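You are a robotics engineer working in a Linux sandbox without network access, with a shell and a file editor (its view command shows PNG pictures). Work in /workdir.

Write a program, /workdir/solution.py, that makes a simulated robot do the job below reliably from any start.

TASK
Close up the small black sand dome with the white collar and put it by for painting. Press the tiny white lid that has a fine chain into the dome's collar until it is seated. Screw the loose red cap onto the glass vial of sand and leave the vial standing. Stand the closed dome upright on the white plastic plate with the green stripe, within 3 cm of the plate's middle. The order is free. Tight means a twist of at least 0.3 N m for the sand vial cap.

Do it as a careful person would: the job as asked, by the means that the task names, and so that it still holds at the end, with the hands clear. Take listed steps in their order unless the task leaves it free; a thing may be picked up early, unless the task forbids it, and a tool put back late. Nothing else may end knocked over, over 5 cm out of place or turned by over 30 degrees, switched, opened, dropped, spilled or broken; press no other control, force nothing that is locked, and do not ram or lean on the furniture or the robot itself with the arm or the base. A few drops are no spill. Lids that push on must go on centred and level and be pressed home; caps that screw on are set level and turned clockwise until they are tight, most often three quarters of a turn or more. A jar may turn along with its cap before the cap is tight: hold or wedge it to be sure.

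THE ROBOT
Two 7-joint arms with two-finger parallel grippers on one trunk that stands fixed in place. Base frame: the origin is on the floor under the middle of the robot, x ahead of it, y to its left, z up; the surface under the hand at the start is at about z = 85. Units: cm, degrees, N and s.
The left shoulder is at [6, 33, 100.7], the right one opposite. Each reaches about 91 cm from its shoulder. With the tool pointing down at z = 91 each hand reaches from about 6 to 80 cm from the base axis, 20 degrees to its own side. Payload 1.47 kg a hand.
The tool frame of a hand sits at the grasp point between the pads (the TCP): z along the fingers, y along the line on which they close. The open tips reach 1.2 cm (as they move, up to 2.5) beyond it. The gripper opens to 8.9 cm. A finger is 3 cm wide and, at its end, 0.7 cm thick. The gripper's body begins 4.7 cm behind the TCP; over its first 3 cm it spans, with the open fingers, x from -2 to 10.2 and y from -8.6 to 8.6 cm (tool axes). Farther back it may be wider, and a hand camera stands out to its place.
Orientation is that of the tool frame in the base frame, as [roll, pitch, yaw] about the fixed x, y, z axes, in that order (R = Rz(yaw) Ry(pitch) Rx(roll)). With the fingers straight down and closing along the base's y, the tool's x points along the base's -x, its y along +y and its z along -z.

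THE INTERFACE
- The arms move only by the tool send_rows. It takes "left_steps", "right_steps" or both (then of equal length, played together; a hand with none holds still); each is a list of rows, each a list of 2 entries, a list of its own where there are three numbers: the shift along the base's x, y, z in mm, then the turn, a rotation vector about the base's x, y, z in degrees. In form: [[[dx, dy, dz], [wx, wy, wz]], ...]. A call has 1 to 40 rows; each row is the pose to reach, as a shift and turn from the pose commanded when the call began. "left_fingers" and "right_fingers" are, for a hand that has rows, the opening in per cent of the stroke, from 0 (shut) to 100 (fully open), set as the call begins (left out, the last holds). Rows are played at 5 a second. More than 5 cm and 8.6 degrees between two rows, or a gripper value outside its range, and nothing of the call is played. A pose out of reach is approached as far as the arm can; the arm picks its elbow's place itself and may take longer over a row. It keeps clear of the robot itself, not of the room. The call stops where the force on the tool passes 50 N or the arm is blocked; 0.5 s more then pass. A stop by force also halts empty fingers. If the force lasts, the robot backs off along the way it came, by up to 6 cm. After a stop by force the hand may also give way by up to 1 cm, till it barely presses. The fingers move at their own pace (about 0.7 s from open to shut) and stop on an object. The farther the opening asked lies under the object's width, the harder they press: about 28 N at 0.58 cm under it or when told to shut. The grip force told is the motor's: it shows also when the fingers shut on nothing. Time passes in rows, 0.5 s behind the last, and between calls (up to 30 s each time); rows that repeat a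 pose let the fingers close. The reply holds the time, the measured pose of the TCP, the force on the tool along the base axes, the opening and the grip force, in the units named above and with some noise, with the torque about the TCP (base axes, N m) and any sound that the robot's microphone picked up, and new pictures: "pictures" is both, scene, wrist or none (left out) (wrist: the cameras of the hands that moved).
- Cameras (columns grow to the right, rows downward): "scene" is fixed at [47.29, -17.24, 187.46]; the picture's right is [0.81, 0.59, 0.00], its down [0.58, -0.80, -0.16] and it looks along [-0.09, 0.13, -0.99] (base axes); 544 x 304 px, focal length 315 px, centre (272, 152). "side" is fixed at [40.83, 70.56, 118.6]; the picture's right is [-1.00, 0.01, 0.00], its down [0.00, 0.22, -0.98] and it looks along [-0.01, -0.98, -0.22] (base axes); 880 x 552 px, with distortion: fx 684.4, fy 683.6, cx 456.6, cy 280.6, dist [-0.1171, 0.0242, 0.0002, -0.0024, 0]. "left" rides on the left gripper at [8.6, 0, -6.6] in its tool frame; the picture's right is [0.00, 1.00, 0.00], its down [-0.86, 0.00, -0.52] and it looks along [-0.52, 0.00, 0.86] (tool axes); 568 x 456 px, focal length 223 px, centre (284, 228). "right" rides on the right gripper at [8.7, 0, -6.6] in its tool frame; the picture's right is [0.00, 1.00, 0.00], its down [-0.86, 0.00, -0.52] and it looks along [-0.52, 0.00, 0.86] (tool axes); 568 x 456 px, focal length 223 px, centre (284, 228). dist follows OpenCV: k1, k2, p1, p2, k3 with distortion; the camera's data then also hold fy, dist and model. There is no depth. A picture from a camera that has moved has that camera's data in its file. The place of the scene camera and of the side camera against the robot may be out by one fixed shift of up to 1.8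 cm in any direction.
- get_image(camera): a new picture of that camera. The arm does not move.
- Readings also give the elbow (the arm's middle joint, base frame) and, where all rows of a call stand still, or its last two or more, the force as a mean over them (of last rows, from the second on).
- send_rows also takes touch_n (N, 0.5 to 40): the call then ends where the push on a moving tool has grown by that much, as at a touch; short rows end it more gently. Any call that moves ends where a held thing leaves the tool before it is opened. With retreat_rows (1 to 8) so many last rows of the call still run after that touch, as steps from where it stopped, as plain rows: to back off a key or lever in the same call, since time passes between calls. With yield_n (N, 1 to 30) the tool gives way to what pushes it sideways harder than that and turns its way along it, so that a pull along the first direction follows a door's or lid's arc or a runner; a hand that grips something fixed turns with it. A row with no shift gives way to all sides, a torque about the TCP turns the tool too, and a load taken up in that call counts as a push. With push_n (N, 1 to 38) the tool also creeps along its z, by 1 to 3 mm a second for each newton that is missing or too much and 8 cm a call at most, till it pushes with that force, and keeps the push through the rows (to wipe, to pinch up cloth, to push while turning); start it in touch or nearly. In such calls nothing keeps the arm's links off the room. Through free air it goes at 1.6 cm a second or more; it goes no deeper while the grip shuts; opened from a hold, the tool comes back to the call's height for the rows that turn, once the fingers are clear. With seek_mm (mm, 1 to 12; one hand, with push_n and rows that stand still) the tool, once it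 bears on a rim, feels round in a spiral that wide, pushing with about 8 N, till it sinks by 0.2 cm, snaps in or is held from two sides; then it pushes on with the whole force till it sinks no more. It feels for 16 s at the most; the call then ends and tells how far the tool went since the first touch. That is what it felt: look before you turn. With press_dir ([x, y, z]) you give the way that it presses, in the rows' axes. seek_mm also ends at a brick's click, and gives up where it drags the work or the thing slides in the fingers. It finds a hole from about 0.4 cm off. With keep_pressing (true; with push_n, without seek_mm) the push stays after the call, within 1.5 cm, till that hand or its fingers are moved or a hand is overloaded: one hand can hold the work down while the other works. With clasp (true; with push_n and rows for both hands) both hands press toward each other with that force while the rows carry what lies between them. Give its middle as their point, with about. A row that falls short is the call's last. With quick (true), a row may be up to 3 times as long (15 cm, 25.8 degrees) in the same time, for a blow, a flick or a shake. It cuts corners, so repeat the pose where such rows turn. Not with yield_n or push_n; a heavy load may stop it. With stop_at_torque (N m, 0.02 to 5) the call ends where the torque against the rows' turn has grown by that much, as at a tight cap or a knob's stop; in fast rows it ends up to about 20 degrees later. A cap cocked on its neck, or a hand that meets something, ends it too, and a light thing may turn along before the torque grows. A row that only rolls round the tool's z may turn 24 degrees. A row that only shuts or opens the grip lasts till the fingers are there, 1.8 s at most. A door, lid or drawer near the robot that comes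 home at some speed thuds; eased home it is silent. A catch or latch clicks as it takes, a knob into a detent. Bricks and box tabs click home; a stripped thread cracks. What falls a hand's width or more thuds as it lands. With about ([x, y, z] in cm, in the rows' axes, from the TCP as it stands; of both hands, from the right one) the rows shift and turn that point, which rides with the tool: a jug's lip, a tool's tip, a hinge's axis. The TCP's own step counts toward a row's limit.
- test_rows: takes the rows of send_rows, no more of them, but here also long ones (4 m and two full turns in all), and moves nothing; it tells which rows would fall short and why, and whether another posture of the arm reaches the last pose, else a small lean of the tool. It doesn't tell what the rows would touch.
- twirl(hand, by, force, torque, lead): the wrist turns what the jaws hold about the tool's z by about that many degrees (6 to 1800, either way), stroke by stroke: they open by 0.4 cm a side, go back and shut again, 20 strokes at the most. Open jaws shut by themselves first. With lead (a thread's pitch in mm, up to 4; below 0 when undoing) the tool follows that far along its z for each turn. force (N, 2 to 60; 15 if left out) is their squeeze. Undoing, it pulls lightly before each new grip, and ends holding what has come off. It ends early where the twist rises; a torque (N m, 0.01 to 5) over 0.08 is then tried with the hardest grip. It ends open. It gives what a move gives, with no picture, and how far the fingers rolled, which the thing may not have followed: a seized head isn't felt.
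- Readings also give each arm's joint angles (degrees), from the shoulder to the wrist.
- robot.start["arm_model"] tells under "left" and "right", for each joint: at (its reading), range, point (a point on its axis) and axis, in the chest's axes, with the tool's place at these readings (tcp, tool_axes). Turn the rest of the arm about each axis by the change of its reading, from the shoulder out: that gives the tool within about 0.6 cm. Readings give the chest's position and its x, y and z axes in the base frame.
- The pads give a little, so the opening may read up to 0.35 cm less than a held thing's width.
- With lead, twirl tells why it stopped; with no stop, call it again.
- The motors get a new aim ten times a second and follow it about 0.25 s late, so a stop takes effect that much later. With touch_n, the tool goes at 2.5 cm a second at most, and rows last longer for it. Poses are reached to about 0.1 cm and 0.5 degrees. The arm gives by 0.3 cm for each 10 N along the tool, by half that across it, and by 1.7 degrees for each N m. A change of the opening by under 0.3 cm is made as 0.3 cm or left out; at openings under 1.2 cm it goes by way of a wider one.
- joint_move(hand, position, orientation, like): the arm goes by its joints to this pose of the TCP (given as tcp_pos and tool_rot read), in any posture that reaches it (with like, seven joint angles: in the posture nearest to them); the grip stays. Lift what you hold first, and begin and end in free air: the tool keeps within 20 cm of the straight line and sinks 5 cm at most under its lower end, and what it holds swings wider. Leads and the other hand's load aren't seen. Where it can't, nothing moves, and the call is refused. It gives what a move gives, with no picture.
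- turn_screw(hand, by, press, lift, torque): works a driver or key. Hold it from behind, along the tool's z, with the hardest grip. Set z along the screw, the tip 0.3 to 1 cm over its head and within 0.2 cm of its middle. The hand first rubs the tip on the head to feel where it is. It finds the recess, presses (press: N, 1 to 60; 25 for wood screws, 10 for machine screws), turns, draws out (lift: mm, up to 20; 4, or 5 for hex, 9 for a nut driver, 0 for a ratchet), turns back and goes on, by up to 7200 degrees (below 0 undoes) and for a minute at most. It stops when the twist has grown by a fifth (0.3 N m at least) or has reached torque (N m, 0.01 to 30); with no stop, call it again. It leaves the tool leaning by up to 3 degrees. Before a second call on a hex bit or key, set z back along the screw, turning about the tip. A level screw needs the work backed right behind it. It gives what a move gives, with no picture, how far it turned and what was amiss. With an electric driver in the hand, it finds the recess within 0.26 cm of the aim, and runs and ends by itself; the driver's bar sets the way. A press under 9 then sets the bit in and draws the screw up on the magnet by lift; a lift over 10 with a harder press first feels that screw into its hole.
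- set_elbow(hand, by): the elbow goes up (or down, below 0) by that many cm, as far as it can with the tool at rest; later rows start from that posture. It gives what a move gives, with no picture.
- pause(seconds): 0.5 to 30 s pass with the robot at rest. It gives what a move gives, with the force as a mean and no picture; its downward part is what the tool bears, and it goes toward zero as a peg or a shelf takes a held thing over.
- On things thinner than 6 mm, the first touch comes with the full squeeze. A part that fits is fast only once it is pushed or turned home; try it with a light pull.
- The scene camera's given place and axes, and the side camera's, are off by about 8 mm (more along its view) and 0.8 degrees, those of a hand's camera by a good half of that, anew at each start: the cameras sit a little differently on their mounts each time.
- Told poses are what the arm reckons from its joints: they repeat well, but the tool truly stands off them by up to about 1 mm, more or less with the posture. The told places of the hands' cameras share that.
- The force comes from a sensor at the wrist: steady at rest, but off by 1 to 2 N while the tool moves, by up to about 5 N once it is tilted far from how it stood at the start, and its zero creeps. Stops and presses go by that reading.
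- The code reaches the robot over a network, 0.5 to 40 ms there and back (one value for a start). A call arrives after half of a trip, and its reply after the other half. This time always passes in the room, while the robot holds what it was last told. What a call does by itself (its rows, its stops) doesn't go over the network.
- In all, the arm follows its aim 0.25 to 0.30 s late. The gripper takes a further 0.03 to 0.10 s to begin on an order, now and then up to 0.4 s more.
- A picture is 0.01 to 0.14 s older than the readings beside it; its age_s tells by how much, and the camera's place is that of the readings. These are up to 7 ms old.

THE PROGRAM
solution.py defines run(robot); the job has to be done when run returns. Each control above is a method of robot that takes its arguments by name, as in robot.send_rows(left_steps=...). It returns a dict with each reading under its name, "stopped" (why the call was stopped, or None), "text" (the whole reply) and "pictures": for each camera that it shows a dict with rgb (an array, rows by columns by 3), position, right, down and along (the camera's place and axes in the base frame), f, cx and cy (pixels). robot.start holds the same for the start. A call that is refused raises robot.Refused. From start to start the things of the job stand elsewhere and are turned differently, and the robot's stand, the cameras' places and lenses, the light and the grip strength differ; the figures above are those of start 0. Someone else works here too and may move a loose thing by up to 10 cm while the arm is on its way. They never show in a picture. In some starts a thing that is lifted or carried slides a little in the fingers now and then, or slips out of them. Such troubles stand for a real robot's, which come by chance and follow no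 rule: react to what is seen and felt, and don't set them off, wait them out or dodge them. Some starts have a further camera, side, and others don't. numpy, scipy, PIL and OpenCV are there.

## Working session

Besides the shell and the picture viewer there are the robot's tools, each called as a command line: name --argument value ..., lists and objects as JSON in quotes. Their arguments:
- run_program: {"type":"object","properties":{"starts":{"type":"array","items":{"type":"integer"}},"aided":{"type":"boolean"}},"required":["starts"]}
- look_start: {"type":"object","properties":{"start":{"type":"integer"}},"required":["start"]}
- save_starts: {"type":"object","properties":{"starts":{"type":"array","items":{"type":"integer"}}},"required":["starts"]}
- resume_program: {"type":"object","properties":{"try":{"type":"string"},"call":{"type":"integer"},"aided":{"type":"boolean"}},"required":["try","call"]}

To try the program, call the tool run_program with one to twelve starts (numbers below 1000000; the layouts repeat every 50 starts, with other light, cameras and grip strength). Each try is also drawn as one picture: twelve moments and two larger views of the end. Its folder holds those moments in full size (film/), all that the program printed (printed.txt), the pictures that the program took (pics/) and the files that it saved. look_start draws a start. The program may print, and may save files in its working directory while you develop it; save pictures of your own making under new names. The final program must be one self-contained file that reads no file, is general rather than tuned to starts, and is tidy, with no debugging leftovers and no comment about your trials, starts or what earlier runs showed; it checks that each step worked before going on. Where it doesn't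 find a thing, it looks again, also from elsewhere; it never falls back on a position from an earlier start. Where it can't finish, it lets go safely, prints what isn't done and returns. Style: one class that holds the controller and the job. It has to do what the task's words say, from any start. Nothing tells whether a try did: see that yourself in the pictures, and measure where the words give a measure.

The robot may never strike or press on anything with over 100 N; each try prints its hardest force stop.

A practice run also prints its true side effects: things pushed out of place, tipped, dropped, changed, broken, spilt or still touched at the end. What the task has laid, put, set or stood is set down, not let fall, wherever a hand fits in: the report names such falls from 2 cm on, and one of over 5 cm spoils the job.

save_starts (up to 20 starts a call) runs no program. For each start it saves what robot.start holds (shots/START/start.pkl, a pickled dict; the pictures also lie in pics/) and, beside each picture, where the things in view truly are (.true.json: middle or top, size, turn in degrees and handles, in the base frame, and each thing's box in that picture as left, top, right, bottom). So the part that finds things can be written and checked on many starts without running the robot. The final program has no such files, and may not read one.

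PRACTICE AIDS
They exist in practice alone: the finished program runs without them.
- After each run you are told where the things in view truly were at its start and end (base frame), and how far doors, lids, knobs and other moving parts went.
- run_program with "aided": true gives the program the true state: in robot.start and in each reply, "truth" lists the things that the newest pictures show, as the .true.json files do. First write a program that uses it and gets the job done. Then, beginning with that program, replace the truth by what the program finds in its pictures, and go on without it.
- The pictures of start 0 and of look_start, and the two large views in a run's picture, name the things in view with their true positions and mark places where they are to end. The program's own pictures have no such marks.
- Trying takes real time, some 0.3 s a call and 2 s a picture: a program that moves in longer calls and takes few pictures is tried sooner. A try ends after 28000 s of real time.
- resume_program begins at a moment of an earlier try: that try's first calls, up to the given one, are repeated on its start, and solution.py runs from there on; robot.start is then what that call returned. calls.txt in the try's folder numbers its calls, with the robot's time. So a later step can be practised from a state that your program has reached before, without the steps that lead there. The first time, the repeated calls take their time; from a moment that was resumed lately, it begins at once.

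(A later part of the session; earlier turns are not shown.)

run_program --starts '[38,39,40,41,42,43,44,45]'

```text
start 38: the program ran to its end; ended at 702 s after 281 calls; force stops 0; side effects: none; picture: runs/097_start38/film.png
truly, at the start (base frame, cm): sand dome middle [49.7, 6.3, 87.2], turned -150.0 degrees; sand vial middle [45.4, -19.4, 88.3], turned -136.0 degrees; styrene plate middle [49.3, -31.8, 85.2], turned 75.0 degrees; sand vial cap middle [51.0, -18.0, 85.5], turned -90.0 degrees; brass wire offcut middle [56.0, 1.5, 85.2], turned -88.0 degrees; pin vice middle [56.7, -10.3, 85.4], turned 84.0 degrees; fine paint brush middle [59.9, -22.3, 85.3], turned 82.0 degrees; steam dome middle [69.4, 15.6, 89.4], turned -124.0 degrees; ruled memo pad middle [64.7, 18.5, 85.2], turned -128.0 degrees; soft dusting brush middle [64.5, -24.0, 85.5], turned 96.0 degrees
truly, at the end (base frame, cm): sand dome middle [49.4, -31.8, 87.5], turned 169.0 degrees; sand vial middle [45.5, -19.4, 88.3], turned -135.0 degrees; styrene plate middle [49.3, -31.8, 85.2], turned 75.0 degrees; chained dome lid middle [49.4, -31.7, 89.5], turned -153.0 degrees; lid chain toggle middle [49.1, -31.8, 86.6], turned to -43.6 degrees (shut 0.0, open 110.0); needle file middle [56.7, 38.5, 85.1], turned -86.0 degrees; mixing cup middle [61.0, 67.5, 87.4], turned -90.0 degrees; sanding block middle [61.0, -40.0, 86.5], turned -82.0 degrees; bench rag middle [64.3, -57.3, 85.1], its own corners [[56.7, -49.6, 85.1], [57.8, -65.4, 85.2], [71.5, -64.7, 85.1], [70.4, -49.0, 85.1]], 100% lying open; sand vial cap middle [45.5, -19.4, 91.4], turned -87.0 degrees; part-a bottle cap middle [71.5, 50.0, 95.8], turned -80.0 degrees; silicone lid mould middle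 [63.0, 40.0, 86.6], turned -90.0 degrees; stirring stick middle [65.0, 58.5, 85.1], turned -82.0 degrees; part-b bottle cap middle [73.0, 56.5, 95.8], turned -80.0 degrees
truly, parts that move: lid chain toggle turns from 0 (shut) to 110 (open) degrees: -9.2 at the start, -45 to 22 on the way, -43.6 at the end; parts box lid turns from 0 (shut) to 105 (open) degrees: -0 at the start, -0 to -0 on the way, -0 at the end; locomotive bell turns from 0 (shut) to 50 (open) degrees: 0 at the start, 0 to 0 on the way, 0 at the end; smokebox door turns from 0 (shut) to 100 (open) degrees: 0 at the start, 0 to 0 on the way, 0 at the end; first driving wheels turns from 0 (shut) to 360 (open) degrees: -0 at the start, -0 to -0 on the way, -0 at the end; leading wheels turns from 0 (shut) to 360 (open) degrees: -0 at the start, -0 to -0 on the way, -0 at the end; first lid chain link turns from 0 (shut) to 110 (open) degrees: -51.6 at the start, -52.6 to -50.9 on the way, -50.9 at the end
The lid snapped in and stands 0.63 cm over the collar.
The cap holds against a twist of 0.39 N m.
The dome stands 0.1 cm from the plate's middle.
All done.

start 39: the program ran to its end; ended at 735 s after 324 calls; force stops 0; side effects: none; picture: runs/097_start39/film.png
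truly, at the start (base frame, cm): sand dome middle [35.1, 11.9, 87.2], turned -99.0 degrees; sand vial middle [41.5, 4.1, 88.3], turned 176.0 degrees; styrene plate middle [31.4, -26.2, 85.2], turned -1.0 degrees; sand vial cap middle [46.0, -13.0, 85.5], turned -90.0 degrees; pin vice middle [51.7, -5.3, 85.4], turned 84.0 degrees; fine paint brush middle [54.9, -17.3, 85.3], turned 82.0 degrees; soft dusting brush middle [59.5, -19.0, 85.5], turned 96.0 degrees; engine black jar lid middle [65.0, -8.0, 88.8], turned -90.0 degrees; steam dome middle [64.4, 20.6, 89.4], turned -124.0 degrees; ruled memo pad middle [59.7, 23.5, 85.2], turned -128.0 degrees; sanding block middle [56.0, -35.0, 86.5], turned -82.0 degrees; engine black paint jar middle [65.0, -8.0, 87.0], turned -90.0 degrees; red marking pen middle [58.7, 32.6, 85.3], turned 136.0 degrees; glue cap middle [67.2, 28.7, 92.0], turned -78.0 degrees; chained dome lid middle [63.6, 26.3, 86.0], turned 19.0 degrees; needle file middle [51.7, 43.5, 85.1], turned -86.0 degrees
truly, at the end (base frame, cm): sand dome middle [31.6, -26.1, 87.5], turned -139.0 degrees; sand vial middle [41.4, 4.1, 88.3], turned 174.0 degrees; styrene plate middle [31.4, -26.2, 85.2], turned -1.0 degrees; raw lid casting middle [53.0, 63.5, 85.7], turned -90.0 degrees; needle file middle [51.7, 43.5, 85.1], turned -86.0 degrees; chained dome lid middle [31.6, -26.2, 89.5], turned -152.0 degrees; silicone lid mould middle [58.0, 45.0, 86.6], turned -90.0 degrees; part-a bottle cap middle [66.5, 55.0, 95.8], turned -80.0 degrees; bench rag middle [59.3, -52.3, 85.1], its own corners [[51.7, -44.6, 85.1], [52.8, -60.4, 85.2], [66.5, -59.7, 85.1], [65.4, -44.0, 85.1]], 100% lying open; mixing cup middle [56.0, 72.5, 87.4], turned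 -90.0 degrees; sanding block middle [56.0, -35.0, 86.5], turned -82.0 degrees; part-b bottle cap middle [68.0, 61.5, 95.8], turned -80.0 degrees; stirring stick middle [60.0, 63.5, 85.1], turned -82.0 degrees; bench lamp switch middle [62.4, -67.5, 88.4], turned to 24.0 degrees (shut -24.0, open 24.0); part-a resin bottle middle [66.5, 55.0, 90.6], turned -80.0 degrees; part-b resin bottle middle [68.0, 61.5, 90.6], turned -80.0 degrees
truly, parts that move: bench lamp switch turns from -24 (shut) to 24 (open) degrees: 24 at the start, 24 to 24 on the way, 24 at the end; locomotive bell turns from 0 (shut) to 50 (open) degrees: 0 at the start, 0 to 0 on the way, 0 at the end; smokebox door turns from 0 (shut) to 100 (open) degrees: 0 at the start, 0 to 0 on the way, 0 at the end; first driving wheels turns from 0 (shut) to 360 (open) degrees: -0 at the start, -0 to -0 on the way, -0 at the end; near coupling rod turns from 0 (shut) to 360 (open) degrees: 0 at the start, 0 to 0 on the way, 0 at the end; lid chain toggle turns from 0 (shut) to 110 (open) degrees: -9.2 at the start, -9.8 to 25.2 on the way, 1 at the end; parts box lid turns from 0 (shut) to 105 (open) degrees: -0 at the start, -0 to -0 on the way, -0 at the end; first lid chain link turns from 0 (shut) to 110 (open) degrees: -51.4 at the start, -51.4 to -51.2 on the way, -51.2 at the end
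The lid snapped in and stands 0.66 cm over the collar.
The cap holds against a twist of 0.38 N m.
The dome stands 0.0 cm from the plate's middle.
All done.

start 40: the program ran to its end; ended at 712 s after 314 calls; force stops 0; side effects: none; picture: runs/097_start40/film.png
truly, at the start (base frame, cm): sand dome middle [44.6, 5.7, 87.2], turned -177.0 degrees; sand vial middle [48.7, -6.1, 88.3], turned -34.0 degrees; styrene plate middle [36.3, -21.6, 85.2], turned 150.0 degrees; sand vial cap middle [51.0, -18.0, 85.5], turned -90.0 degrees; pin vice middle [56.7, -10.3, 85.4], turned 84.0 degrees; ruled memo pad middle [64.7, 18.5, 85.2], turned -128.0 degrees; steam dome middle [69.4, 15.6, 89.4], turned -124.0 degrees; fine paint brush middle [59.9, -22.3, 85.3], turned 82.0 degrees; red marking pen middle [63.7, 27.6, 85.3], turned 136.0 degrees; glue cap middle [72.2, 23.7, 92.0], turned -78.0 degrees; chained dome lid middle [68.6, 21.3, 86.0], turned 19.0 degrees; needle file middle [56.7, 38.5, 85.1], turned -86.0 degrees; soft dusting brush middle [64.5, -24.0, 85.5], turned 96.0 degrees; small parts bag middle [67.4, 26.4, 85.2]
truly, at the end (base frame, cm): sand dome middle [36.4, -21.5, 87.5], turned -171.0 degrees; sand vial middle [48.9, -6.0, 88.3], turned -40.0 degrees; styrene plate middle [36.3, -21.6, 85.2], turned 150.0 degrees; raw lid casting middle [58.0, 58.5, 85.7], turned -90.0 degrees; lid blank middle [58.0, 49.0, 85.5], turned -90.0 degrees; lid blank middle [59.5, 53.5, 85.5], turned -90.0 degrees; raw lid casting middle [59.5, 62.5, 85.7], turned -90.0 degrees; chained dome lid middle [36.4, -21.5, 89.5], turned -109.0 degrees; needle file middle [56.7, 38.5, 85.1], turned -86.0 degrees; mixing cup middle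 [61.0, 67.5, 87.4], turned -90.0 degrees; sanding block middle [61.0, -40.0, 86.5], turned -82.0 degrees; bench rag middle [64.3, -57.3, 85.1], its own corners [[56.7, -49.6, 85.1], [57.8, -65.4, 85.2], [71.5, -64.7, 85.1], [70.4, -49.0, 85.1]], 100% lying open; part-a bottle cap middle [71.5, 50.0, 95.8], turned -80.0 degrees; silicone lid mould middle [63.0, 40.0, 86.6], turned -90.0 degrees; stirring stick middle [65.0, 58.5, 85.1], turned -82.0 degrees; part-b bottle cap middle [73.0, 56.5, 95.8], turned -80.0 degrees
truly, parts that move: parts box lid turns from 0 (shut) to 105 (open) degrees: -0 at the start, -0 to -0 on the way, -0 at the end; smokebox door turns from 0 (shut) to 100 (open) degrees: 0 at the start, 0 to 0 on the way, 0 at the end; first driving wheels turns from 0 (shut) to 360 (open) degrees: -0 at the start, -0 to -0 on the way, -0 at the end; lid chain toggle turns from 0 (shut) to 110 (open) degrees: -9.2 at the start, -42.7 to 14.8 on the way, -36 at the end; first lid chain link turns from 0 (shut) to 110 (open) degrees: -48.5 at the start, -51.4 to -48.5 on the way, -48.8 at the end
The lid snapped in and stands 0.62 cm over the collar.
The cap holds against a twist of 0.38 N m.
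The dome stands 0.1 cm from the plate's middle.
All done.

start 41: the program ran to its end; ended at 900 s after 395 calls; force stops 0; side effects: none; picture: runs/097_start41/film.png
truly, at the start (base frame, cm): sand dome middle [45.6, 5.2, 87.2], turned 29.0 degrees; sand vial middle [44.0, -14.2, 88.3], turned -172.0 degrees; styrene plate middle [45.0, -5.0, 85.2], turned -90.0 degrees; sand vial cap middle [56.0, -13.0, 85.5], turned -90.0 degrees; pin vice middle [61.7, -5.3, 85.4], turned 84.0 degrees; fine paint brush middle [64.9, -17.4, 85.3], turned 82.0 degrees; brass wire offcut middle [61.0, 6.5, 85.2], turned -88.0 degrees; soft dusting brush middle [69.5, -19.0, 85.5], turned 96.0 degrees; sanding block middle [66.0, -35.0, 86.5], turned -82.0 degrees
truly, at the end (base frame, cm): sand dome middle [44.8, -5.0, 87.5], turned 61.0 degrees; sand vial middle [43.8, -14.2, 88.3], turned -172.0 degrees; styrene plate middle [45.0, -5.0, 85.2], turned -90.0 degrees; lid blank middle [63.0, 54.0, 85.5], turned -90.0 degrees; needle file middle [61.7, 43.5, 85.1], turned -86.0 degrees; raw lid casting middle [63.0, 63.5, 85.7], turned -90.0 degrees; lid blank middle [64.5, 58.5, 85.5], turned -90.0 degrees; raw lid casting middle [64.5, 67.5, 85.7], turned -90.0 degrees
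truly, parts that move: locomotive bell turns from 0 (shut) to 50 (open) degrees: 0 at the start, 0 to 0 on the way, 0 at the end; smokebox door turns from 0 (shut) to 100 (open) degrees: 0 at the start, 0 to 0 on the way, 0 at the end; lid chain toggle turns from 0 (shut) to 110 (open) degrees: -9.2 at the start, -110 to 6.3 on the way, -79.3 at the end; parts box lid turns from 0 (shut) to 105 (open) degrees: -0 at the start, -0 to -0 on the way, -0 at the end; first lid chain link turns from 0 (shut) to 110 (open) degrees: -45.1 at the start, -45.5 to 110 on the way, 110 at the end
The lid snapped in and stands 0.66 cm over the collar.
The cap holds against a twist of 0.38 N m.
The dome stands 0.1 cm from the plate's middle.
All done.

start 42: the program ran to its end; ended at 1581 s after 685 calls; force stops 0; side effects: none; picture: runs/097_start42/film.png
truly, at the start (base frame, cm): sand dome middle [36.0, 7.0, 87.2], turned 19.0 degrees; sand vial middle [33.4, -11.2, 88.3], turned 86.0 degrees; styrene plate middle [34.9, -20.1, 85.2], turned 19.0 degrees; brass wire offcut middle [51.0, 1.5, 85.2], turned -88.0 degrees; sand vial cap middle [46.0, -18.0, 85.5], turned -90.0 degrees; steam dome middle [64.4, 15.6, 89.4], turned -124.0 degrees; ruled memo pad middle [59.7, 18.5, 85.2], turned -128.0 degrees; pin vice middle [51.7, -10.3, 85.4], turned 84.0 degrees; fine paint brush middle [54.9, -22.3, 85.3], turned 82.0 degrees; lid chain toggle middle [61.9, 20.4, 85.6], turned to -9.2 degrees (shut 0.0, open 110.0); glue cap middle [67.2, 23.7, 92.0], turned -78.0 degrees; red marking pen middle [58.7, 27.6, 85.3], turned 136.0 degrees; chained dome lid middle [63.6, 21.3, 86.0], turned 19.0 degrees; soft dusting brush middle [59.5, -24.0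, 85.5], turned 96.0 degrees; small parts bag middle [62.4, 26.4, 85.2]; needle file middle [51.7, 38.5, 85.1], turned -86.0 degrees
truly, at the end (base frame, cm): sand dome middle [34.9, -20.1, 87.5], turned 15.0 degrees; sand vial middle [33.3, -11.2, 88.3], turned 85.0 degrees; styrene plate middle [34.9, -20.1, 85.2], turned 19.0 degrees; raw lid casting middle [53.0, 58.5, 85.7], turned -90.0 degrees; lid blank middle [53.0, 49.0, 85.5], turned -90.0 degrees; lid blank middle [54.5, 53.5, 85.5], turned -90.0 degrees; raw lid casting middle [54.5, 62.5, 85.7], turned -90.0 degrees; needle file middle [51.7, 38.5, 85.1], turned -86.0 degrees; sanding block middle [56.0, -40.0, 86.5], turned -82.0 degrees; part-a bottle cap middle [66.5, 50.0, 95.8], turned -80.0 degrees; bench rag middle [59.3, -57.3, 85.1], its own corners [[51.7, -49.6, 85.1], [52.8, -65.4, 85.2], [66.5, -64.7, 85.1], [65.4, -49.0, 85.1]], 100% lying open; stirring stick middle [60.0, 58.5, 85.1], turned -82.0 degrees; silicone lid mould middle [58.0, 40.0, 86.6], turned -90.0 degrees; chained dome lid middle [35.0, -20.1, 89.5], turned 160.0 degrees; part-a resin bottle middle [66.5, 50.0, 90.6], turned -80.0 degrees; part-b resin bottle middle [68.0, 56.5, 90.6], turned -80.0 degrees
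truly, parts that move: lid chain toggle turns from 0 (shut) to 110 (open) degrees: -9.2 at the start, -33.2 to 10 on the way, 0.1 at the end; parts box lid turns from 0 (shut) to 105 (open) degrees: -0 at the start, -0 to -0 on the way, -0 at the end; bench lamp switch turns from -24 (shut) to 24 (open) degrees: 24 at the start, 24 to 24 on the way, 24 at the end; first driving wheels turns from 0 (shut) to 360 (open) degrees: -0 at the start, -0 to -0 on the way, -0 at the end; leading wheels turns from 0 (shut) to 360 (open) degrees: -0 at the start, -0 to -0 on the way, -0 at the end; smokebox door turns from 0 (shut) to 100 (open) degrees: 0 at the start, 0 to 0 on the way, 0 at the end
Setback: the dome is not where it was
The lid snapped in and stands 0.66 cm over the collar.
The cap holds against a twist of 0.38 N m.
The dome stands 0.0 cm from the plate's middle.
All done.

start 43: the program ran to its end; ended at 736 s after 324 calls; force stops 0; side effects: none; picture: runs/097_start43/film.png
truly, at the start (base frame, cm): sand dome middle [36.4, 4.8, 87.2], turned -126.0 degrees; sand vial middle [32.3, -9.9, 88.3], turned -65.0 degrees; styrene plate middle [43.9, -10.1, 85.2], turned -59.0 degrees; sand vial cap middle [51.0, -23.0, 85.5], turned -90.0 degrees; brass wire offcut middle [56.0, -3.5, 85.2], turned -88.0 degrees; ruled memo pad middle [64.7, 13.5, 85.2], turned -128.0 degrees; needle file middle [56.7, 33.5, 85.1], turned -86.0 degrees; red marking pen middle [63.7, 22.6, 85.3], turned 136.0 degrees; pin vice middle [56.7, -15.3, 85.4], turned 84.0 degrees; steam dome middle [69.4, 10.6, 89.4], turned -124.0 degrees; lid chain toggle middle [66.9, 15.4, 85.6], turned to -9.2 degrees (shut 0.0, open 110.0); chained dome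 lid middle [68.6, 16.3, 86.0], turned 19.0 degrees; glue cap middle [72.2, 18.7, 92.0], turned -78.0 degrees; small parts bag middle [67.4, 21.4, 85.2]; fine paint brush middle [59.9, -27.3, 85.3], turned 82.0 degrees; silicone lid mould middle [63.0, 35.0, 86.6], turned -90.0 degrees
truly, at the end (base frame, cm): sand dome middle [44.1, -10.2, 87.5], turned -133.0 degrees; sand vial middle [32.3, -9.9, 88.3], turned -66.0 degrees; styrene plate middle [43.9, -10.1, 85.2], turned -59.0 degrees; sanding block middle [61.0, -45.0, 86.5], turned -82.0 degrees; needle file middle [56.7, 33.5, 85.1], turned -86.0 degrees; bench rag middle [64.3, -62.3, 85.1], its own corners [[56.7, -54.6, 85.1], [57.8, -70.4, 85.2], [71.5, -69.7, 85.1], [70.4, -54.0, 85.1]], 100% lying open
truly, parts that move: lid chain toggle turns from 0 (shut) to 110 (open) degrees: -9.2 at the start, -87.7 to 10.6 on the way, 0.2 at the end; parts box lid turns from 0 (shut) to 105 (open) degrees: -0 at the start, -0 to -0 on the way, -0 at the end; smokebox door turns from 0 (shut) to 100 (open) degrees: 0 at the start, 0 to 0 on the way, 0 at the end; leading wheels turns from 0 (shut) to 360 (open) degrees: -0 at the start, -0 to -0 on the way, -0 at the end; first driving wheels turns from 0 (shut) to 360 (open) degrees: -0 at the start, -0 to -0 on the way, -0 at the end; first lid chain link turns from 0 (shut) to 110 (open) degrees: -50.3 at the start, -55.5 to -47.1 on the way, -50.5 at the end; second lid chain link turns from 0 (shut) to 110 (open) degrees: -0.1 at the start, -0.3 to 0.2 on the way, -0 at the end; third lid chain link turns from 0 (shut) to 110 (open) degrees: -0 at the start, -0.1 to -0 on the way, -0.1 at the end
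The lid snapped in and stands 0.65 cm over the collar.
The cap holds against a twist of 0.39 N m.
The dome stands 0.4 cm from the plate's middle.
All done.

start 44: the program ran to its end; ended at 919 s after 391 calls; force stops 0; side effects: none; picture: runs/097_start44/film.png
truly, at the start (base frame, cm): sand dome middle [43.7, 9.2, 87.2], turned -152.0 degrees; sand vial middle [35.2, 0.0, 88.3], turned 59.0 degrees; styrene plate middle [42.5, -13.7, 85.2], turned 86.0 degrees; sand vial cap middle [51.0, -18.0, 85.5], turned -90.0 degrees; pin vice middle [56.7, -10.3, 85.4], turned 84.0 degrees; fine paint brush middle [59.9, -22.3, 85.3], turned 82.0 degrees; soft dusting brush middle [64.5, -24.0, 85.5], turned 96.0 degrees; engine black jar lid middle [70.0, -13.0, 88.8], turned -90.0 degrees; needle file middle [56.7, 38.5, 85.1], turned -86.0 degrees; engine black paint jar middle [70.0, -13.0, 87.0], turned -90.0 degrees; ruled memo pad middle [64.7, 18.5, 85.2], turned -128.0 degrees; red marking pen middle [63.7, 27.6, 85.3], turned 136.0 degrees
truly, at the end (base frame, cm): sand dome middle [42.6, -13.6, 87.5], turned -162.0 degrees; sand vial middle [35.2, 0.1, 88.3], turned 58.0 degrees; styrene plate middle [42.5, -13.7, 85.2], turned 86.0 degrees; raw lid casting middle [58.0, 58.5, 85.7], turned -90.0 degrees; lid blank middle [58.0, 49.0, 85.5], turned -90.0 degrees; lid blank middle [59.5, 53.5, 85.5], turned -90.0 degrees; needle file middle [56.7, 38.5, 85.1], turned -86.0 degrees; sanding block middle [61.0, -40.0, 86.5], turned -82.0 degrees; bench rag middle [64.3, -57.3, 85.1], its own corners [[56.7, -49.6, 85.1], [57.8, -65.4, 85.2], [71.5, -64.7, 85.1], [70.4, -49.0, 85.1]], 100% lying open; part-a bottle cap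 middle [71.5, 50.0, 95.8], turned -80.0 degrees; silicone lid mould middle [63.0, 40.0, 86.6], turned -90.0 degrees; stirring stick middle [65.0, 58.5, 85.1], turned -82.0 degrees; part-b bottle cap middle [73.0, 56.5, 95.8], turned -80.0 degrees
truly, parts that move: parts box lid turns from 0 (shut) to 105 (open) degrees: -0 at the start, -0 to -0 on the way, -0 at the end; smokebox door turns from 0 (shut) to 100 (open) degrees: 0 at the start, 0 to 0 on the way, 0 at the end; first driving wheels turns from 0 (shut) to 360 (open) degrees: -0 at the start, -0 to -0 on the way, -0 at the end; lid chain toggle turns from 0 (shut) to 110 (open) degrees: -9.2 at the start, -34.5 to 13.2 on the way, -0.2 at the end; first lid chain link turns from 0 (shut) to 110 (open) degrees: -47.7 at the start, -64.5 to -47.7 on the way, -48.3 at the end
The lid snapped in and stands 0.67 cm over the collar.
The cap holds against a twist of 0.39 N m.
The dome stands 0.0 cm from the plate's middle.
All done.

start 45: the program ran to its end; ended at 850 s after 357 calls; force stops 0; side effects: none; picture: runs/097_start45/film.png
truly, at the start (base frame, cm): sand dome middle [50.8, -1.1, 87.2], turned -33.0 degrees; sand vial middle [45.8, -28.7, 88.3], turned 48.0 degrees; styrene plate middle [37.7, -5.2, 85.2], turned -113.0 degrees; brass wire offcut middle [56.0, 1.5, 85.2], turned -88.0 degrees; sand vial cap middle [51.0, -18.0, 85.5], turned -90.0 degrees; pin vice middle [56.7, -10.3, 85.4], turned 84.0 degrees; ruled memo pad middle [64.7, 18.5, 85.2], turned -128.0 degrees; steam dome middle [69.4, 15.6, 89.4], turned -124.0 degrees; fine paint brush middle [59.9, -22.3, 85.3], turned 82.0 degrees; red marking pen middle [63.7, 27.6, 85.3], turned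 136.0 degrees; chained dome lid middle [68.6, 21.3, 86.0], turned 19.0 degrees; glue cap middle [72.2, 23.7, 92.0], turned -78.0 degrees; needle file middle [56.7, 38.5, 85.1], turned -86.0 degrees; small parts bag middle [67.4, 26.4, 85.2]; soft dusting brush middle [64.5, -24.0, 85.5], turned 96.0 degrees; sanding block middle [61.0, -40.0, 86.5], turned -82.0 degrees
truly, at the end (base frame, cm): sand dome middle [37.8, -5.2, 87.5], turned -36.0 degrees; sand vial middle [45.8, -28.6, 88.3], turned 43.0 degrees; styrene plate middle [37.7, -5.2, 85.2], turned -113.0 degrees; sand vial cap middle [45.8, -28.6, 91.4], turned -117.0 degrees; raw lid casting middle [58.0, 58.5, 85.7], turned -90.0 degrees; lid blank middle [58.0, 49.0, 85.5], turned -90.0 degrees; lid blank middle [59.5, 53.5, 85.5], turned -90.0 degrees; raw lid casting middle [59.5, 62.5, 85.7], turned -90.0 degrees; needle file middle [56.7, 38.5, 85.1], turned -86.0 degrees; mixing cup middle [61.0, 67.5, 87.4], turned -90.0 degrees; sanding block middle [61.0, -40.0, 86.5], turned -82.0 degrees; bench rag middle [64.3, -57.3, 85.1], its own corners [[56.7, -49.6, 85.1], [57.8, -65.4, 85.2], [71.5, -64.7, 85.1], [70.4, -49.0, 85.1]], 100% lying open; part-a bottle cap middle [71.5, 50.0, 95.8], turned -80.0 degrees; silicone lid mould middle [63.0, 40.0, 86.6], turned -90.0 degrees; stirring stick middle [65.0, 58.5, 85.1], turned -82.0 degrees; part-b bottle cap middle [73.0, 56.5, 95.8], turned -80.0 degrees
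truly, parts that move: parts box lid turns from 0 (shut) to 105 (open) degrees: -0 at the start, -0 to -0 on the way, -0 at the end; smokebox door turns from 0 (shut) to 100 (open) degrees: 0 at the start, 0 to 0 on the way, 0 at the end; first driving wheels turns from 0 (shut) to 360 (open) degrees: -0 at the start, -0 to -0 on the way, -0 at the end; lid chain toggle turns from 0 (shut) to 110 (open) degrees: -9.2 at the start, -28.4 to 14.4 on the way, -0.4 at the end; first lid chain link turns from 0 (shut) to 110 (open) degrees: -49.1 at the start, -54.3 to -49.1 on the way, -50 at the end; bench lamp switch turns from -24 (shut) to 24 (open) degrees: 24 at the start, 24 to 24 on the way, 24 at the end
Setback: the dome is not where it was
The lid snapped in and stands 0.67 cm over the collar.
The cap holds against a twist of 0.39 N m.
The dome stands 0.2 cm from the plate's middle.
All done.
```

```bash
cd /workdir; ls; wc -l solution.py; md5sum solution.py; ls runs | tail -20
```

```text
__pycache__
dev
lst.py
pics
runs
shots
solution.py
src
start0
1372 solution.py
2ec1656463a9661335bd2fec19cd25ae  solution.py
095_start204
095_start214
095_start218
095_start219
095_start223
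095_start226
095_start229
095_start87
096_start137
096_start254
096_start268
096_start279
097_start38
097_start39
097_start40
097_start41
097_start42
097_start43
097_start44
097_start45
```

run_program --starts '[46,47,48,49]'

```text
start 46: the program ran to its end; ended at 810 s after 340 calls; force stops 0; side effects: none; picture: runs/098_start46/film.png
truly, at the start (base frame, cm): sand dome middle [42.4, 4.6, 87.2], turned -49.0 degrees; sand vial middle [49.9, 9.5, 88.3], turned -3.0 degrees; styrene plate middle [47.1, -33.5, 85.2], turned -49.0 degrees; sand vial cap middle [51.0, -18.0, 85.5], turned -90.0 degrees; pin vice middle [56.7, -10.3, 85.4], turned 84.0 degrees; fine paint brush middle [59.9, -22.3, 85.3], turned 82.0 degrees; brass wire offcut middle [56.0, 1.5, 85.2], turned -88.0 degrees; soft dusting brush middle [64.5, -24.0, 85.5], turned 96.0 degrees; engine black jar lid middle [70.0, -13.0, 88.8], turned -90.0 degrees; ruled memo pad middle [64.7, 18.5, 85.2], turned -128.0 degrees; engine black paint jar middle [70.0, -13.0, 87.0], turned -90.0 degrees; steam dome middle [69.4, 15.6, 89.4], turned -124.0 degrees; sanding block middle [61.0, -40.0, 86.5], turned -82.0 degrees; red marking pen middle [63.7, 27.6, 85.3], turned 136.0 degrees; lid chain toggle middle [66.9, 20.4, 85.6], turned to -9.2 degrees (shut 0.0, open 110.0); needle file middle [56.7, 38.5, 85.1], turned -86.0 degrees
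truly, at the end (base frame, cm): sand dome middle [47.2, -33.5, 87.5], turned -40.0 degrees; sand vial middle [49.9, 9.6, 88.3], turned -2.0 degrees; styrene plate middle [47.1, -33.5, 85.2], turned -49.0 degrees; chained dome lid middle [47.2, -33.7, 89.5], turned 16.0 degrees; lid chain toggle middle [47.4, -33.6, 86.5], turned to -0.1 degrees (shut 0.0, open 110.0); needle file middle [56.7, 38.5, 85.1], turned -86.0 degrees; sanding block middle [61.0, -40.0, 86.5], turned -82.0 degrees; bench rag middle [64.3, -57.3, 85.1], its own corners [[56.7, -49.6, 85.1], [57.8, -65.4, 85.2], [71.5, -64.7, 85.1], [70.4, -49.0, 85.1]], 100% lying open; silicone lid mould middle [63.0, 40.0, 86.6], turned -90.0 degrees
truly, parts that move: lid chain toggle turns from 0 (shut) to 110 (open) degrees: -9.2 at the start, -29.2 to 15.2 on the way, -0.1 at the end; parts box lid turns from 0 (shut) to 105 (open) degrees: -0 at the start, -0 to -0 on the way, -0 at the end; locomotive bell turns from 0 (shut) to 50 (open) degrees: 0 at the start, 0 to 0 on the way, 0 at the end; smokebox door turns from 0 (shut) to 100 (open) degrees: 0 at the start, 0 to 0 on the way, 0 at the end; first driving wheels turns from 0 (shut) to 360 (open) degrees: -0 at the start, -0 to -0 on the way, -0 at the end; leading wheels turns from 0 (shut) to 360 (open) degrees: -0 at the start, -0 to -0 on the way, -0 at the end; first lid chain link turns from 0 (shut) to 110 (open) degrees: -43.9 at the start, -47.7 to -43.9 on the way, -44 at the end; bench lamp switch turns from -24 (shut) to 24 (open) degrees: 24 at the start, 24 to 24 on the way, 24 at the end
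The lid snapped in and stands 0.64 cm over the collar.
The cap holds against a twist of 0.41 N m.
The dome stands 0.2 cm from the plate's middle.
All done.

start 47: the program ran to its end; ended at 703 s after 304 calls; force stops 0; side effects: none; picture: runs/098_start47/film.png
truly, at the start (base frame, cm): sand dome middle [38.8, -2.7, 87.2], turned 0.0 degrees; sand vial middle [32.9, -5.9, 88.3], turned -35.0 degrees; styrene plate middle [31.6, -32.5, 85.2], turned -110.0 degrees; sand vial cap middle [46.0, -23.0, 85.5], turned -90.0 degrees; pin vice middle [51.7, -15.3, 85.4], turned 84.0 degrees; fine paint brush middle [54.9, -27.3, 85.3], turned 82.0 degrees; soft dusting brush middle [59.5, -29.0, 85.5], turned 96.0 degrees; engine black jar lid middle [65.0, -18.0, 88.8], turned -90.0 degrees; sanding block middle [56.0, -45.0, 86.5], turned -82.0 degrees; engine black paint jar middle [65.0, -18.0, 87.0], turned -90.0 degrees; steam dome middle [64.4, 10.6, 89.4], turned -124.0 degrees; ruled memo pad middle [59.7, 13.5, 85.2], turned -128.0 degrees; glue cap middle [67.2, 18.7, 92.0], turned -78.0 degrees; brush pot middle [72.0, -30.0, 88.7], turned -90.0 degrees; red marking pen middle [58.7, 22.6, 85.3], turned 136.0 degrees; chained dome lid middle [63.6, 16.3, 86.0], turned 19.0 degrees
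truly, at the end (base frame, cm): sand dome middle [31.6, -32.4, 87.5], turned 12.0 degrees; sand vial middle [33.0, -5.9, 88.3], turned -34.0 degrees; styrene plate middle [31.5, -32.5, 85.2], turned -110.0 degrees; chained dome lid middle [31.6, -32.4, 89.5], turned -88.0 degrees; lid blank middle [53.0, 44.0, 85.5], turned -90.0 degrees; mixing cup middle [56.0, 62.5, 87.4], turned -90.0 degrees; sanding block middle [56.0, -45.0, 86.5], turned -82.0 degrees; part-a bottle cap middle [66.5, 45.0, 95.8], turned -80.0 degrees; stirring stick middle [60.0, 53.5, 85.1], turned -82.0 degrees; part-b bottle cap middle [68.0, 51.5, 95.8], turned -80.0 degrees; bench rag middle [59.3, -62.3, 85.1], its own corners [[51.7, -54.6, 85.1], [52.8, -70.4, 85.2], [66.5, -69.7, 85.1], [65.4, -54.0, 85.1]], 100% lying open; needle file middle [51.7, 33.5, 85.1], turned -86.0 degrees; silicone lid mould middle [58.0, 35.0, 86.6], turned -90.0 degrees; part-a resin bottle middle [66.5, 45.0, 90.6], turned -80.0 degrees; part-b resin bottle middle [68.0, 51.5, 90.6], turned -80.0 degrees; fine paint brush middle [54.9, -27.3, 85.3], turned 82.0 degrees
truly, parts that move: parts box lid turns from 0 (shut) to 105 (open) degrees: -0 at the start, -0 to -0 on the way, -0 at the end; smokebox door turns from 0 (shut) to 100 (open) degrees: 0 at the start, 0 to 0 on the way, 0 at the end; leading wheels turns from 0 (shut) to 360 (open) degrees: -0 at the start, -0 to -0 on the way, -0 at the end; first driving wheels turns from 0 (shut) to 360 (open) degrees: -0 at the start, -0 to -0 on the way, -0 at the end; lid chain toggle turns from 0 (shut) to 110 (open) degrees: -9.2 at the start, -42.5 to 12.2 on the way, -42.5 at the end; first lid chain link turns from 0 (shut) to 110 (open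) degrees: -47.4 at the start, -49 to -46.6 on the way, -46.6 at the end
The lid snapped in and stands 0.65 cm over the collar.
The cap holds against a twist of 0.40 N m.
The dome stands 0.1 cm from the plate's middle.
All done.

start 48: the program ran to its end; ended at 741 s after 321 calls; force stops 0; side effects: none; picture: runs/098_start48/film.png
truly, at the start (base frame, cm): sand dome middle [34.1, 14.8, 87.2], turned 138.0 degrees; sand vial middle [39.1, -16.1, 88.3], turned 74.0 degrees; styrene plate middle [30.5, -16.0, 85.2], turned -12.0 degrees; sand vial cap middle [46.0, -13.0, 85.5], turned -90.0 degrees; fine paint brush middle [54.9, -17.3, 85.3], turned 82.0 degrees; pin vice middle [51.7, -5.3, 85.4], turned 84.0 degrees; soft dusting brush middle [59.5, -19.0, 85.5], turned 96.0 degrees; brass wire offcut middle [51.0, 6.5, 85.2], turned -88.0 degrees; sanding block middle [56.0, -35.0, 86.5], turned -82.0 degrees; engine black jar lid middle [65.0, -8.0, 88.8], turned -90.0 degrees; steam dome middle [64.4, 20.6, 89.4], turned -124.0 degrees; engine black paint jar middle [65.0, -8.0, 87.0], turned -90.0 degrees; ruled memo pad middle [59.7, 23.5, 85.2], turned -128.0 degrees; lid chain toggle middle [61.9, 25.4, 85.6], turned to -9.2 degrees (shut 0.0, open 110.0); glue cap middle [67.2, 28.7, 92.0], turned -78.0 degrees
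truly, at the end (base frame, cm): sand dome middle [30.6, -16.0, 87.5], turned 138.0 degrees; sand vial middle [39.1, -16.1, 88.3], turned 74.0 degrees; styrene plate middle [30.5, -16.0, 85.2], turned -12.0 degrees; needle file middle [51.7, 43.5, 85.1], turned -86.0 degrees; silicone lid mould middle [58.0, 45.0, 86.6], turned -90.0 degrees; bench rag middle [59.3, -52.3, 85.1], its own corners [[51.7, -44.6, 85.1], [52.8, -60.4, 85.2], [66.5, -59.7, 85.1], [65.4, -44.0, 85.1]], 100% lying open; sanding block middle [56.0, -35.0, 86.5], turned -82.0 degrees; bench lamp switch middle [62.4, -67.5, 88.4], turned to 24.0 degrees (shut -24.0, open 24.0); sand vial cap middle [39.1, -16.1, 91.4], turned -106.0 degrees; red marking pen middle [58.7, 32.6, 85.3], turned 136.0 degrees; chained dome lid middle [30.6, -16.0, 89.5], turned -110.0 degrees
truly, parts that move: lid chain toggle turns from 0 (shut) to 110 (open) degrees: -9.2 at the start, -110 to 16.3 on the way, -110 at the end; bench lamp switch turns from -24 (shut) to 24 (open) degrees: 24 at the start, 24 to 24 on the way, 24 at the end; smokebox door turns from 0 (shut) to 100 (open) degrees: 0 at the start, 0 to 0 on the way, 0 at the end; first driving wheels turns from 0 (shut) to 360 (open) degrees: -0 at the start, -0 to -0 on the way, -0 at the end; near coupling rod turns from 0 (shut) to 360 (open) degrees: 0 at the start, 0 to 0 on the way, 0 at the end; second driving wheels turns from 0 (shut) to 360 (open) degrees: -0 at the start, -0 to -0 on the way, -0 at the end; leading wheels turns from 0 (shut) to 360 (open) degrees: -0 at the start, -0 to -0 on the way, -0 at the end; locomotive bell turns from 0 (shut) to 50 (open) degrees: 0 at the start, 0 to 0 on the way, 0 at the end
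The lid snapped in and stands 0.68 cm over the collar.
The cap holds against a twist of 0.40 N m.
The dome stands 0.0 cm from the plate's middle.
All done.

start 49: the program ran to its end; ended at 872 s after 370 calls; force stops 0; side effects: none; picture: runs/098_start49/film.png
truly, at the start (base frame, cm): sand dome middle [42.5, 5.9, 87.2], turned 138.0 degrees; sand vial middle [38.1, -14.4, 88.3], turned 114.0 degrees; styrene plate middle [30.5, 5.9, 85.2], turned -62.0 degrees; sand vial cap middle [46.0, -13.0, 85.5], turned -90.0 degrees; pin vice middle [51.7, -5.3, 85.4], turned 84.0 degrees; fine paint brush middle [54.9, -17.3, 85.3], turned 82.0 degrees; soft dusting brush middle [59.5, -19.0, 85.5], turned 96.0 degrees; brass wire offcut middle [51.0, 6.5, 85.2], turned -88.0 degrees; engine black jar lid middle [65.0, -8.0, 88.8], turned -90.0 degrees; sanding block middle [56.0, -35.0, 86.5], turned -82.0 degrees; engine black paint jar middle [65.0, -8.0, 87.0], turned -90.0 degrees; steam dome middle [64.4, 20.6, 89.4], turned -124.0 degrees; ruled memo pad middle [59.7, 23.5, 85.2], turned -128.0 degrees; lid chain toggle middle [61.9, 25.4, 85.6], turned to -9.2 degrees (shut 0.0, open 110.0); glue cap middle [67.2, 28.7, 92.0], turned -78.0 degrees; brush pot middle [72.0, -20.0, 88.7], turned -90.0 degrees
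truly, at the end (base frame, cm): sand dome middle [30.5, 5.9, 87.5], turned 152.0 degrees; sand vial middle [38.0, -14.4, 88.3], turned 113.0 degrees; styrene plate middle [30.5, 5.9, 85.2], turned -62.0 degrees; lid blank middle [53.0, 54.0, 85.5], turned -90.0 degrees; lid blank middle [54.5, 58.5, 85.5], turned -90.0 degrees; raw lid casting middle [53.0, 63.5, 85.7], turned -90.0 degrees; needle file middle [51.7, 43.5, 85.1], turned -86.0 degrees; silicone lid mould middle [58.0, 45.0, 86.6], turned -90.0 degrees; bench rag middle [59.3, -52.3, 85.1], its own corners [[51.7, -44.6, 85.1], [52.8, -60.4, 85.2], [66.5, -59.7, 85.1], [65.4, -44.0, 85.1]], 100% lying open; sanding block middle [56.0, -35.0, 86.5], turned -82.0 degrees; stirring stick middle [60.0, 63.5, 85.1], turned -82.0 degrees; bench lamp switch middle [62.4, -67.5, 88.4], turned to 24.0 degrees (shut -24.0, open 24.0); part-a resin bottle middle [66.5, 55.0, 90.6], turned -80.0 degrees; red marking pen middle [58.7, 32.6, 85.3], turned 136.0 degrees
truly, parts that move: lid chain toggle turns from 0 (shut) to 110 (open) degrees: -9.2 at the start, -49.3 to 17.5 on the way, -44.9 at the end; bench lamp switch turns from -24 (shut) to 24 (open) degrees: 24 at the start, 24 to 24 on the way, 24 at the end; smokebox door turns from 0 (shut) to 100 (open) degrees: 0 at the start, 0 to 0 on the way, 0 at the end; first driving wheels turns from 0 (shut) to 360 (open) degrees: -0 at the start, -0 to -0 on the way, -0 at the end; near coupling rod turns from 0 (shut) to 360 (open) degrees: 0 at the start, 0 to 0 on the way, 0 at the end; locomotive bell turns from 0 (shut) to 50 (open) degrees: 0 at the start, 0 to 0 on the way, 0 at the end; parts box lid turns from 0 (shut) to 105 (open) degrees: -0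 at the start, -0 to -0 on the way, -0 at the end; first lid chain link turns from 0 (shut) to 110 (open) degrees: -48.3 at the start, -51.2 to -48.2 on the way, -48.2 at the end
Setback: the dome is not where it was
The lid snapped in and stands 0.64 cm over the collar.
The cap holds against a twist of 0.39 N m.
The dome stands 0.2 cm from the plate's middle.
All done.
```

```bash
cd /workdir; ls runs/097_start42; cat runs/097_start42/printed.txt; wc -l runs/097_start*/calls.txt
```

```text
calls.txt
film
film.png
pics
printed.txt
solution.py
Setback: the dome is not where it was
The lid snapped in and stands 0.66 cm over the collar.
The cap holds against a twist of 0.38 N m.
The dome stands 0.0 cm from the plate's middle.
All done.
  281 runs/097_start38/calls.txt
  324 runs/097_start39/calls.txt
  314 runs/097_start40/calls.txt
  395 runs/097_start41/calls.txt
  685 runs/097_start42/calls.txt
  324 runs/097_start43/calls.txt
  391 runs/097_start44/calls.txt
  357 runs/097_start45/calls.txt
 3071 total
```

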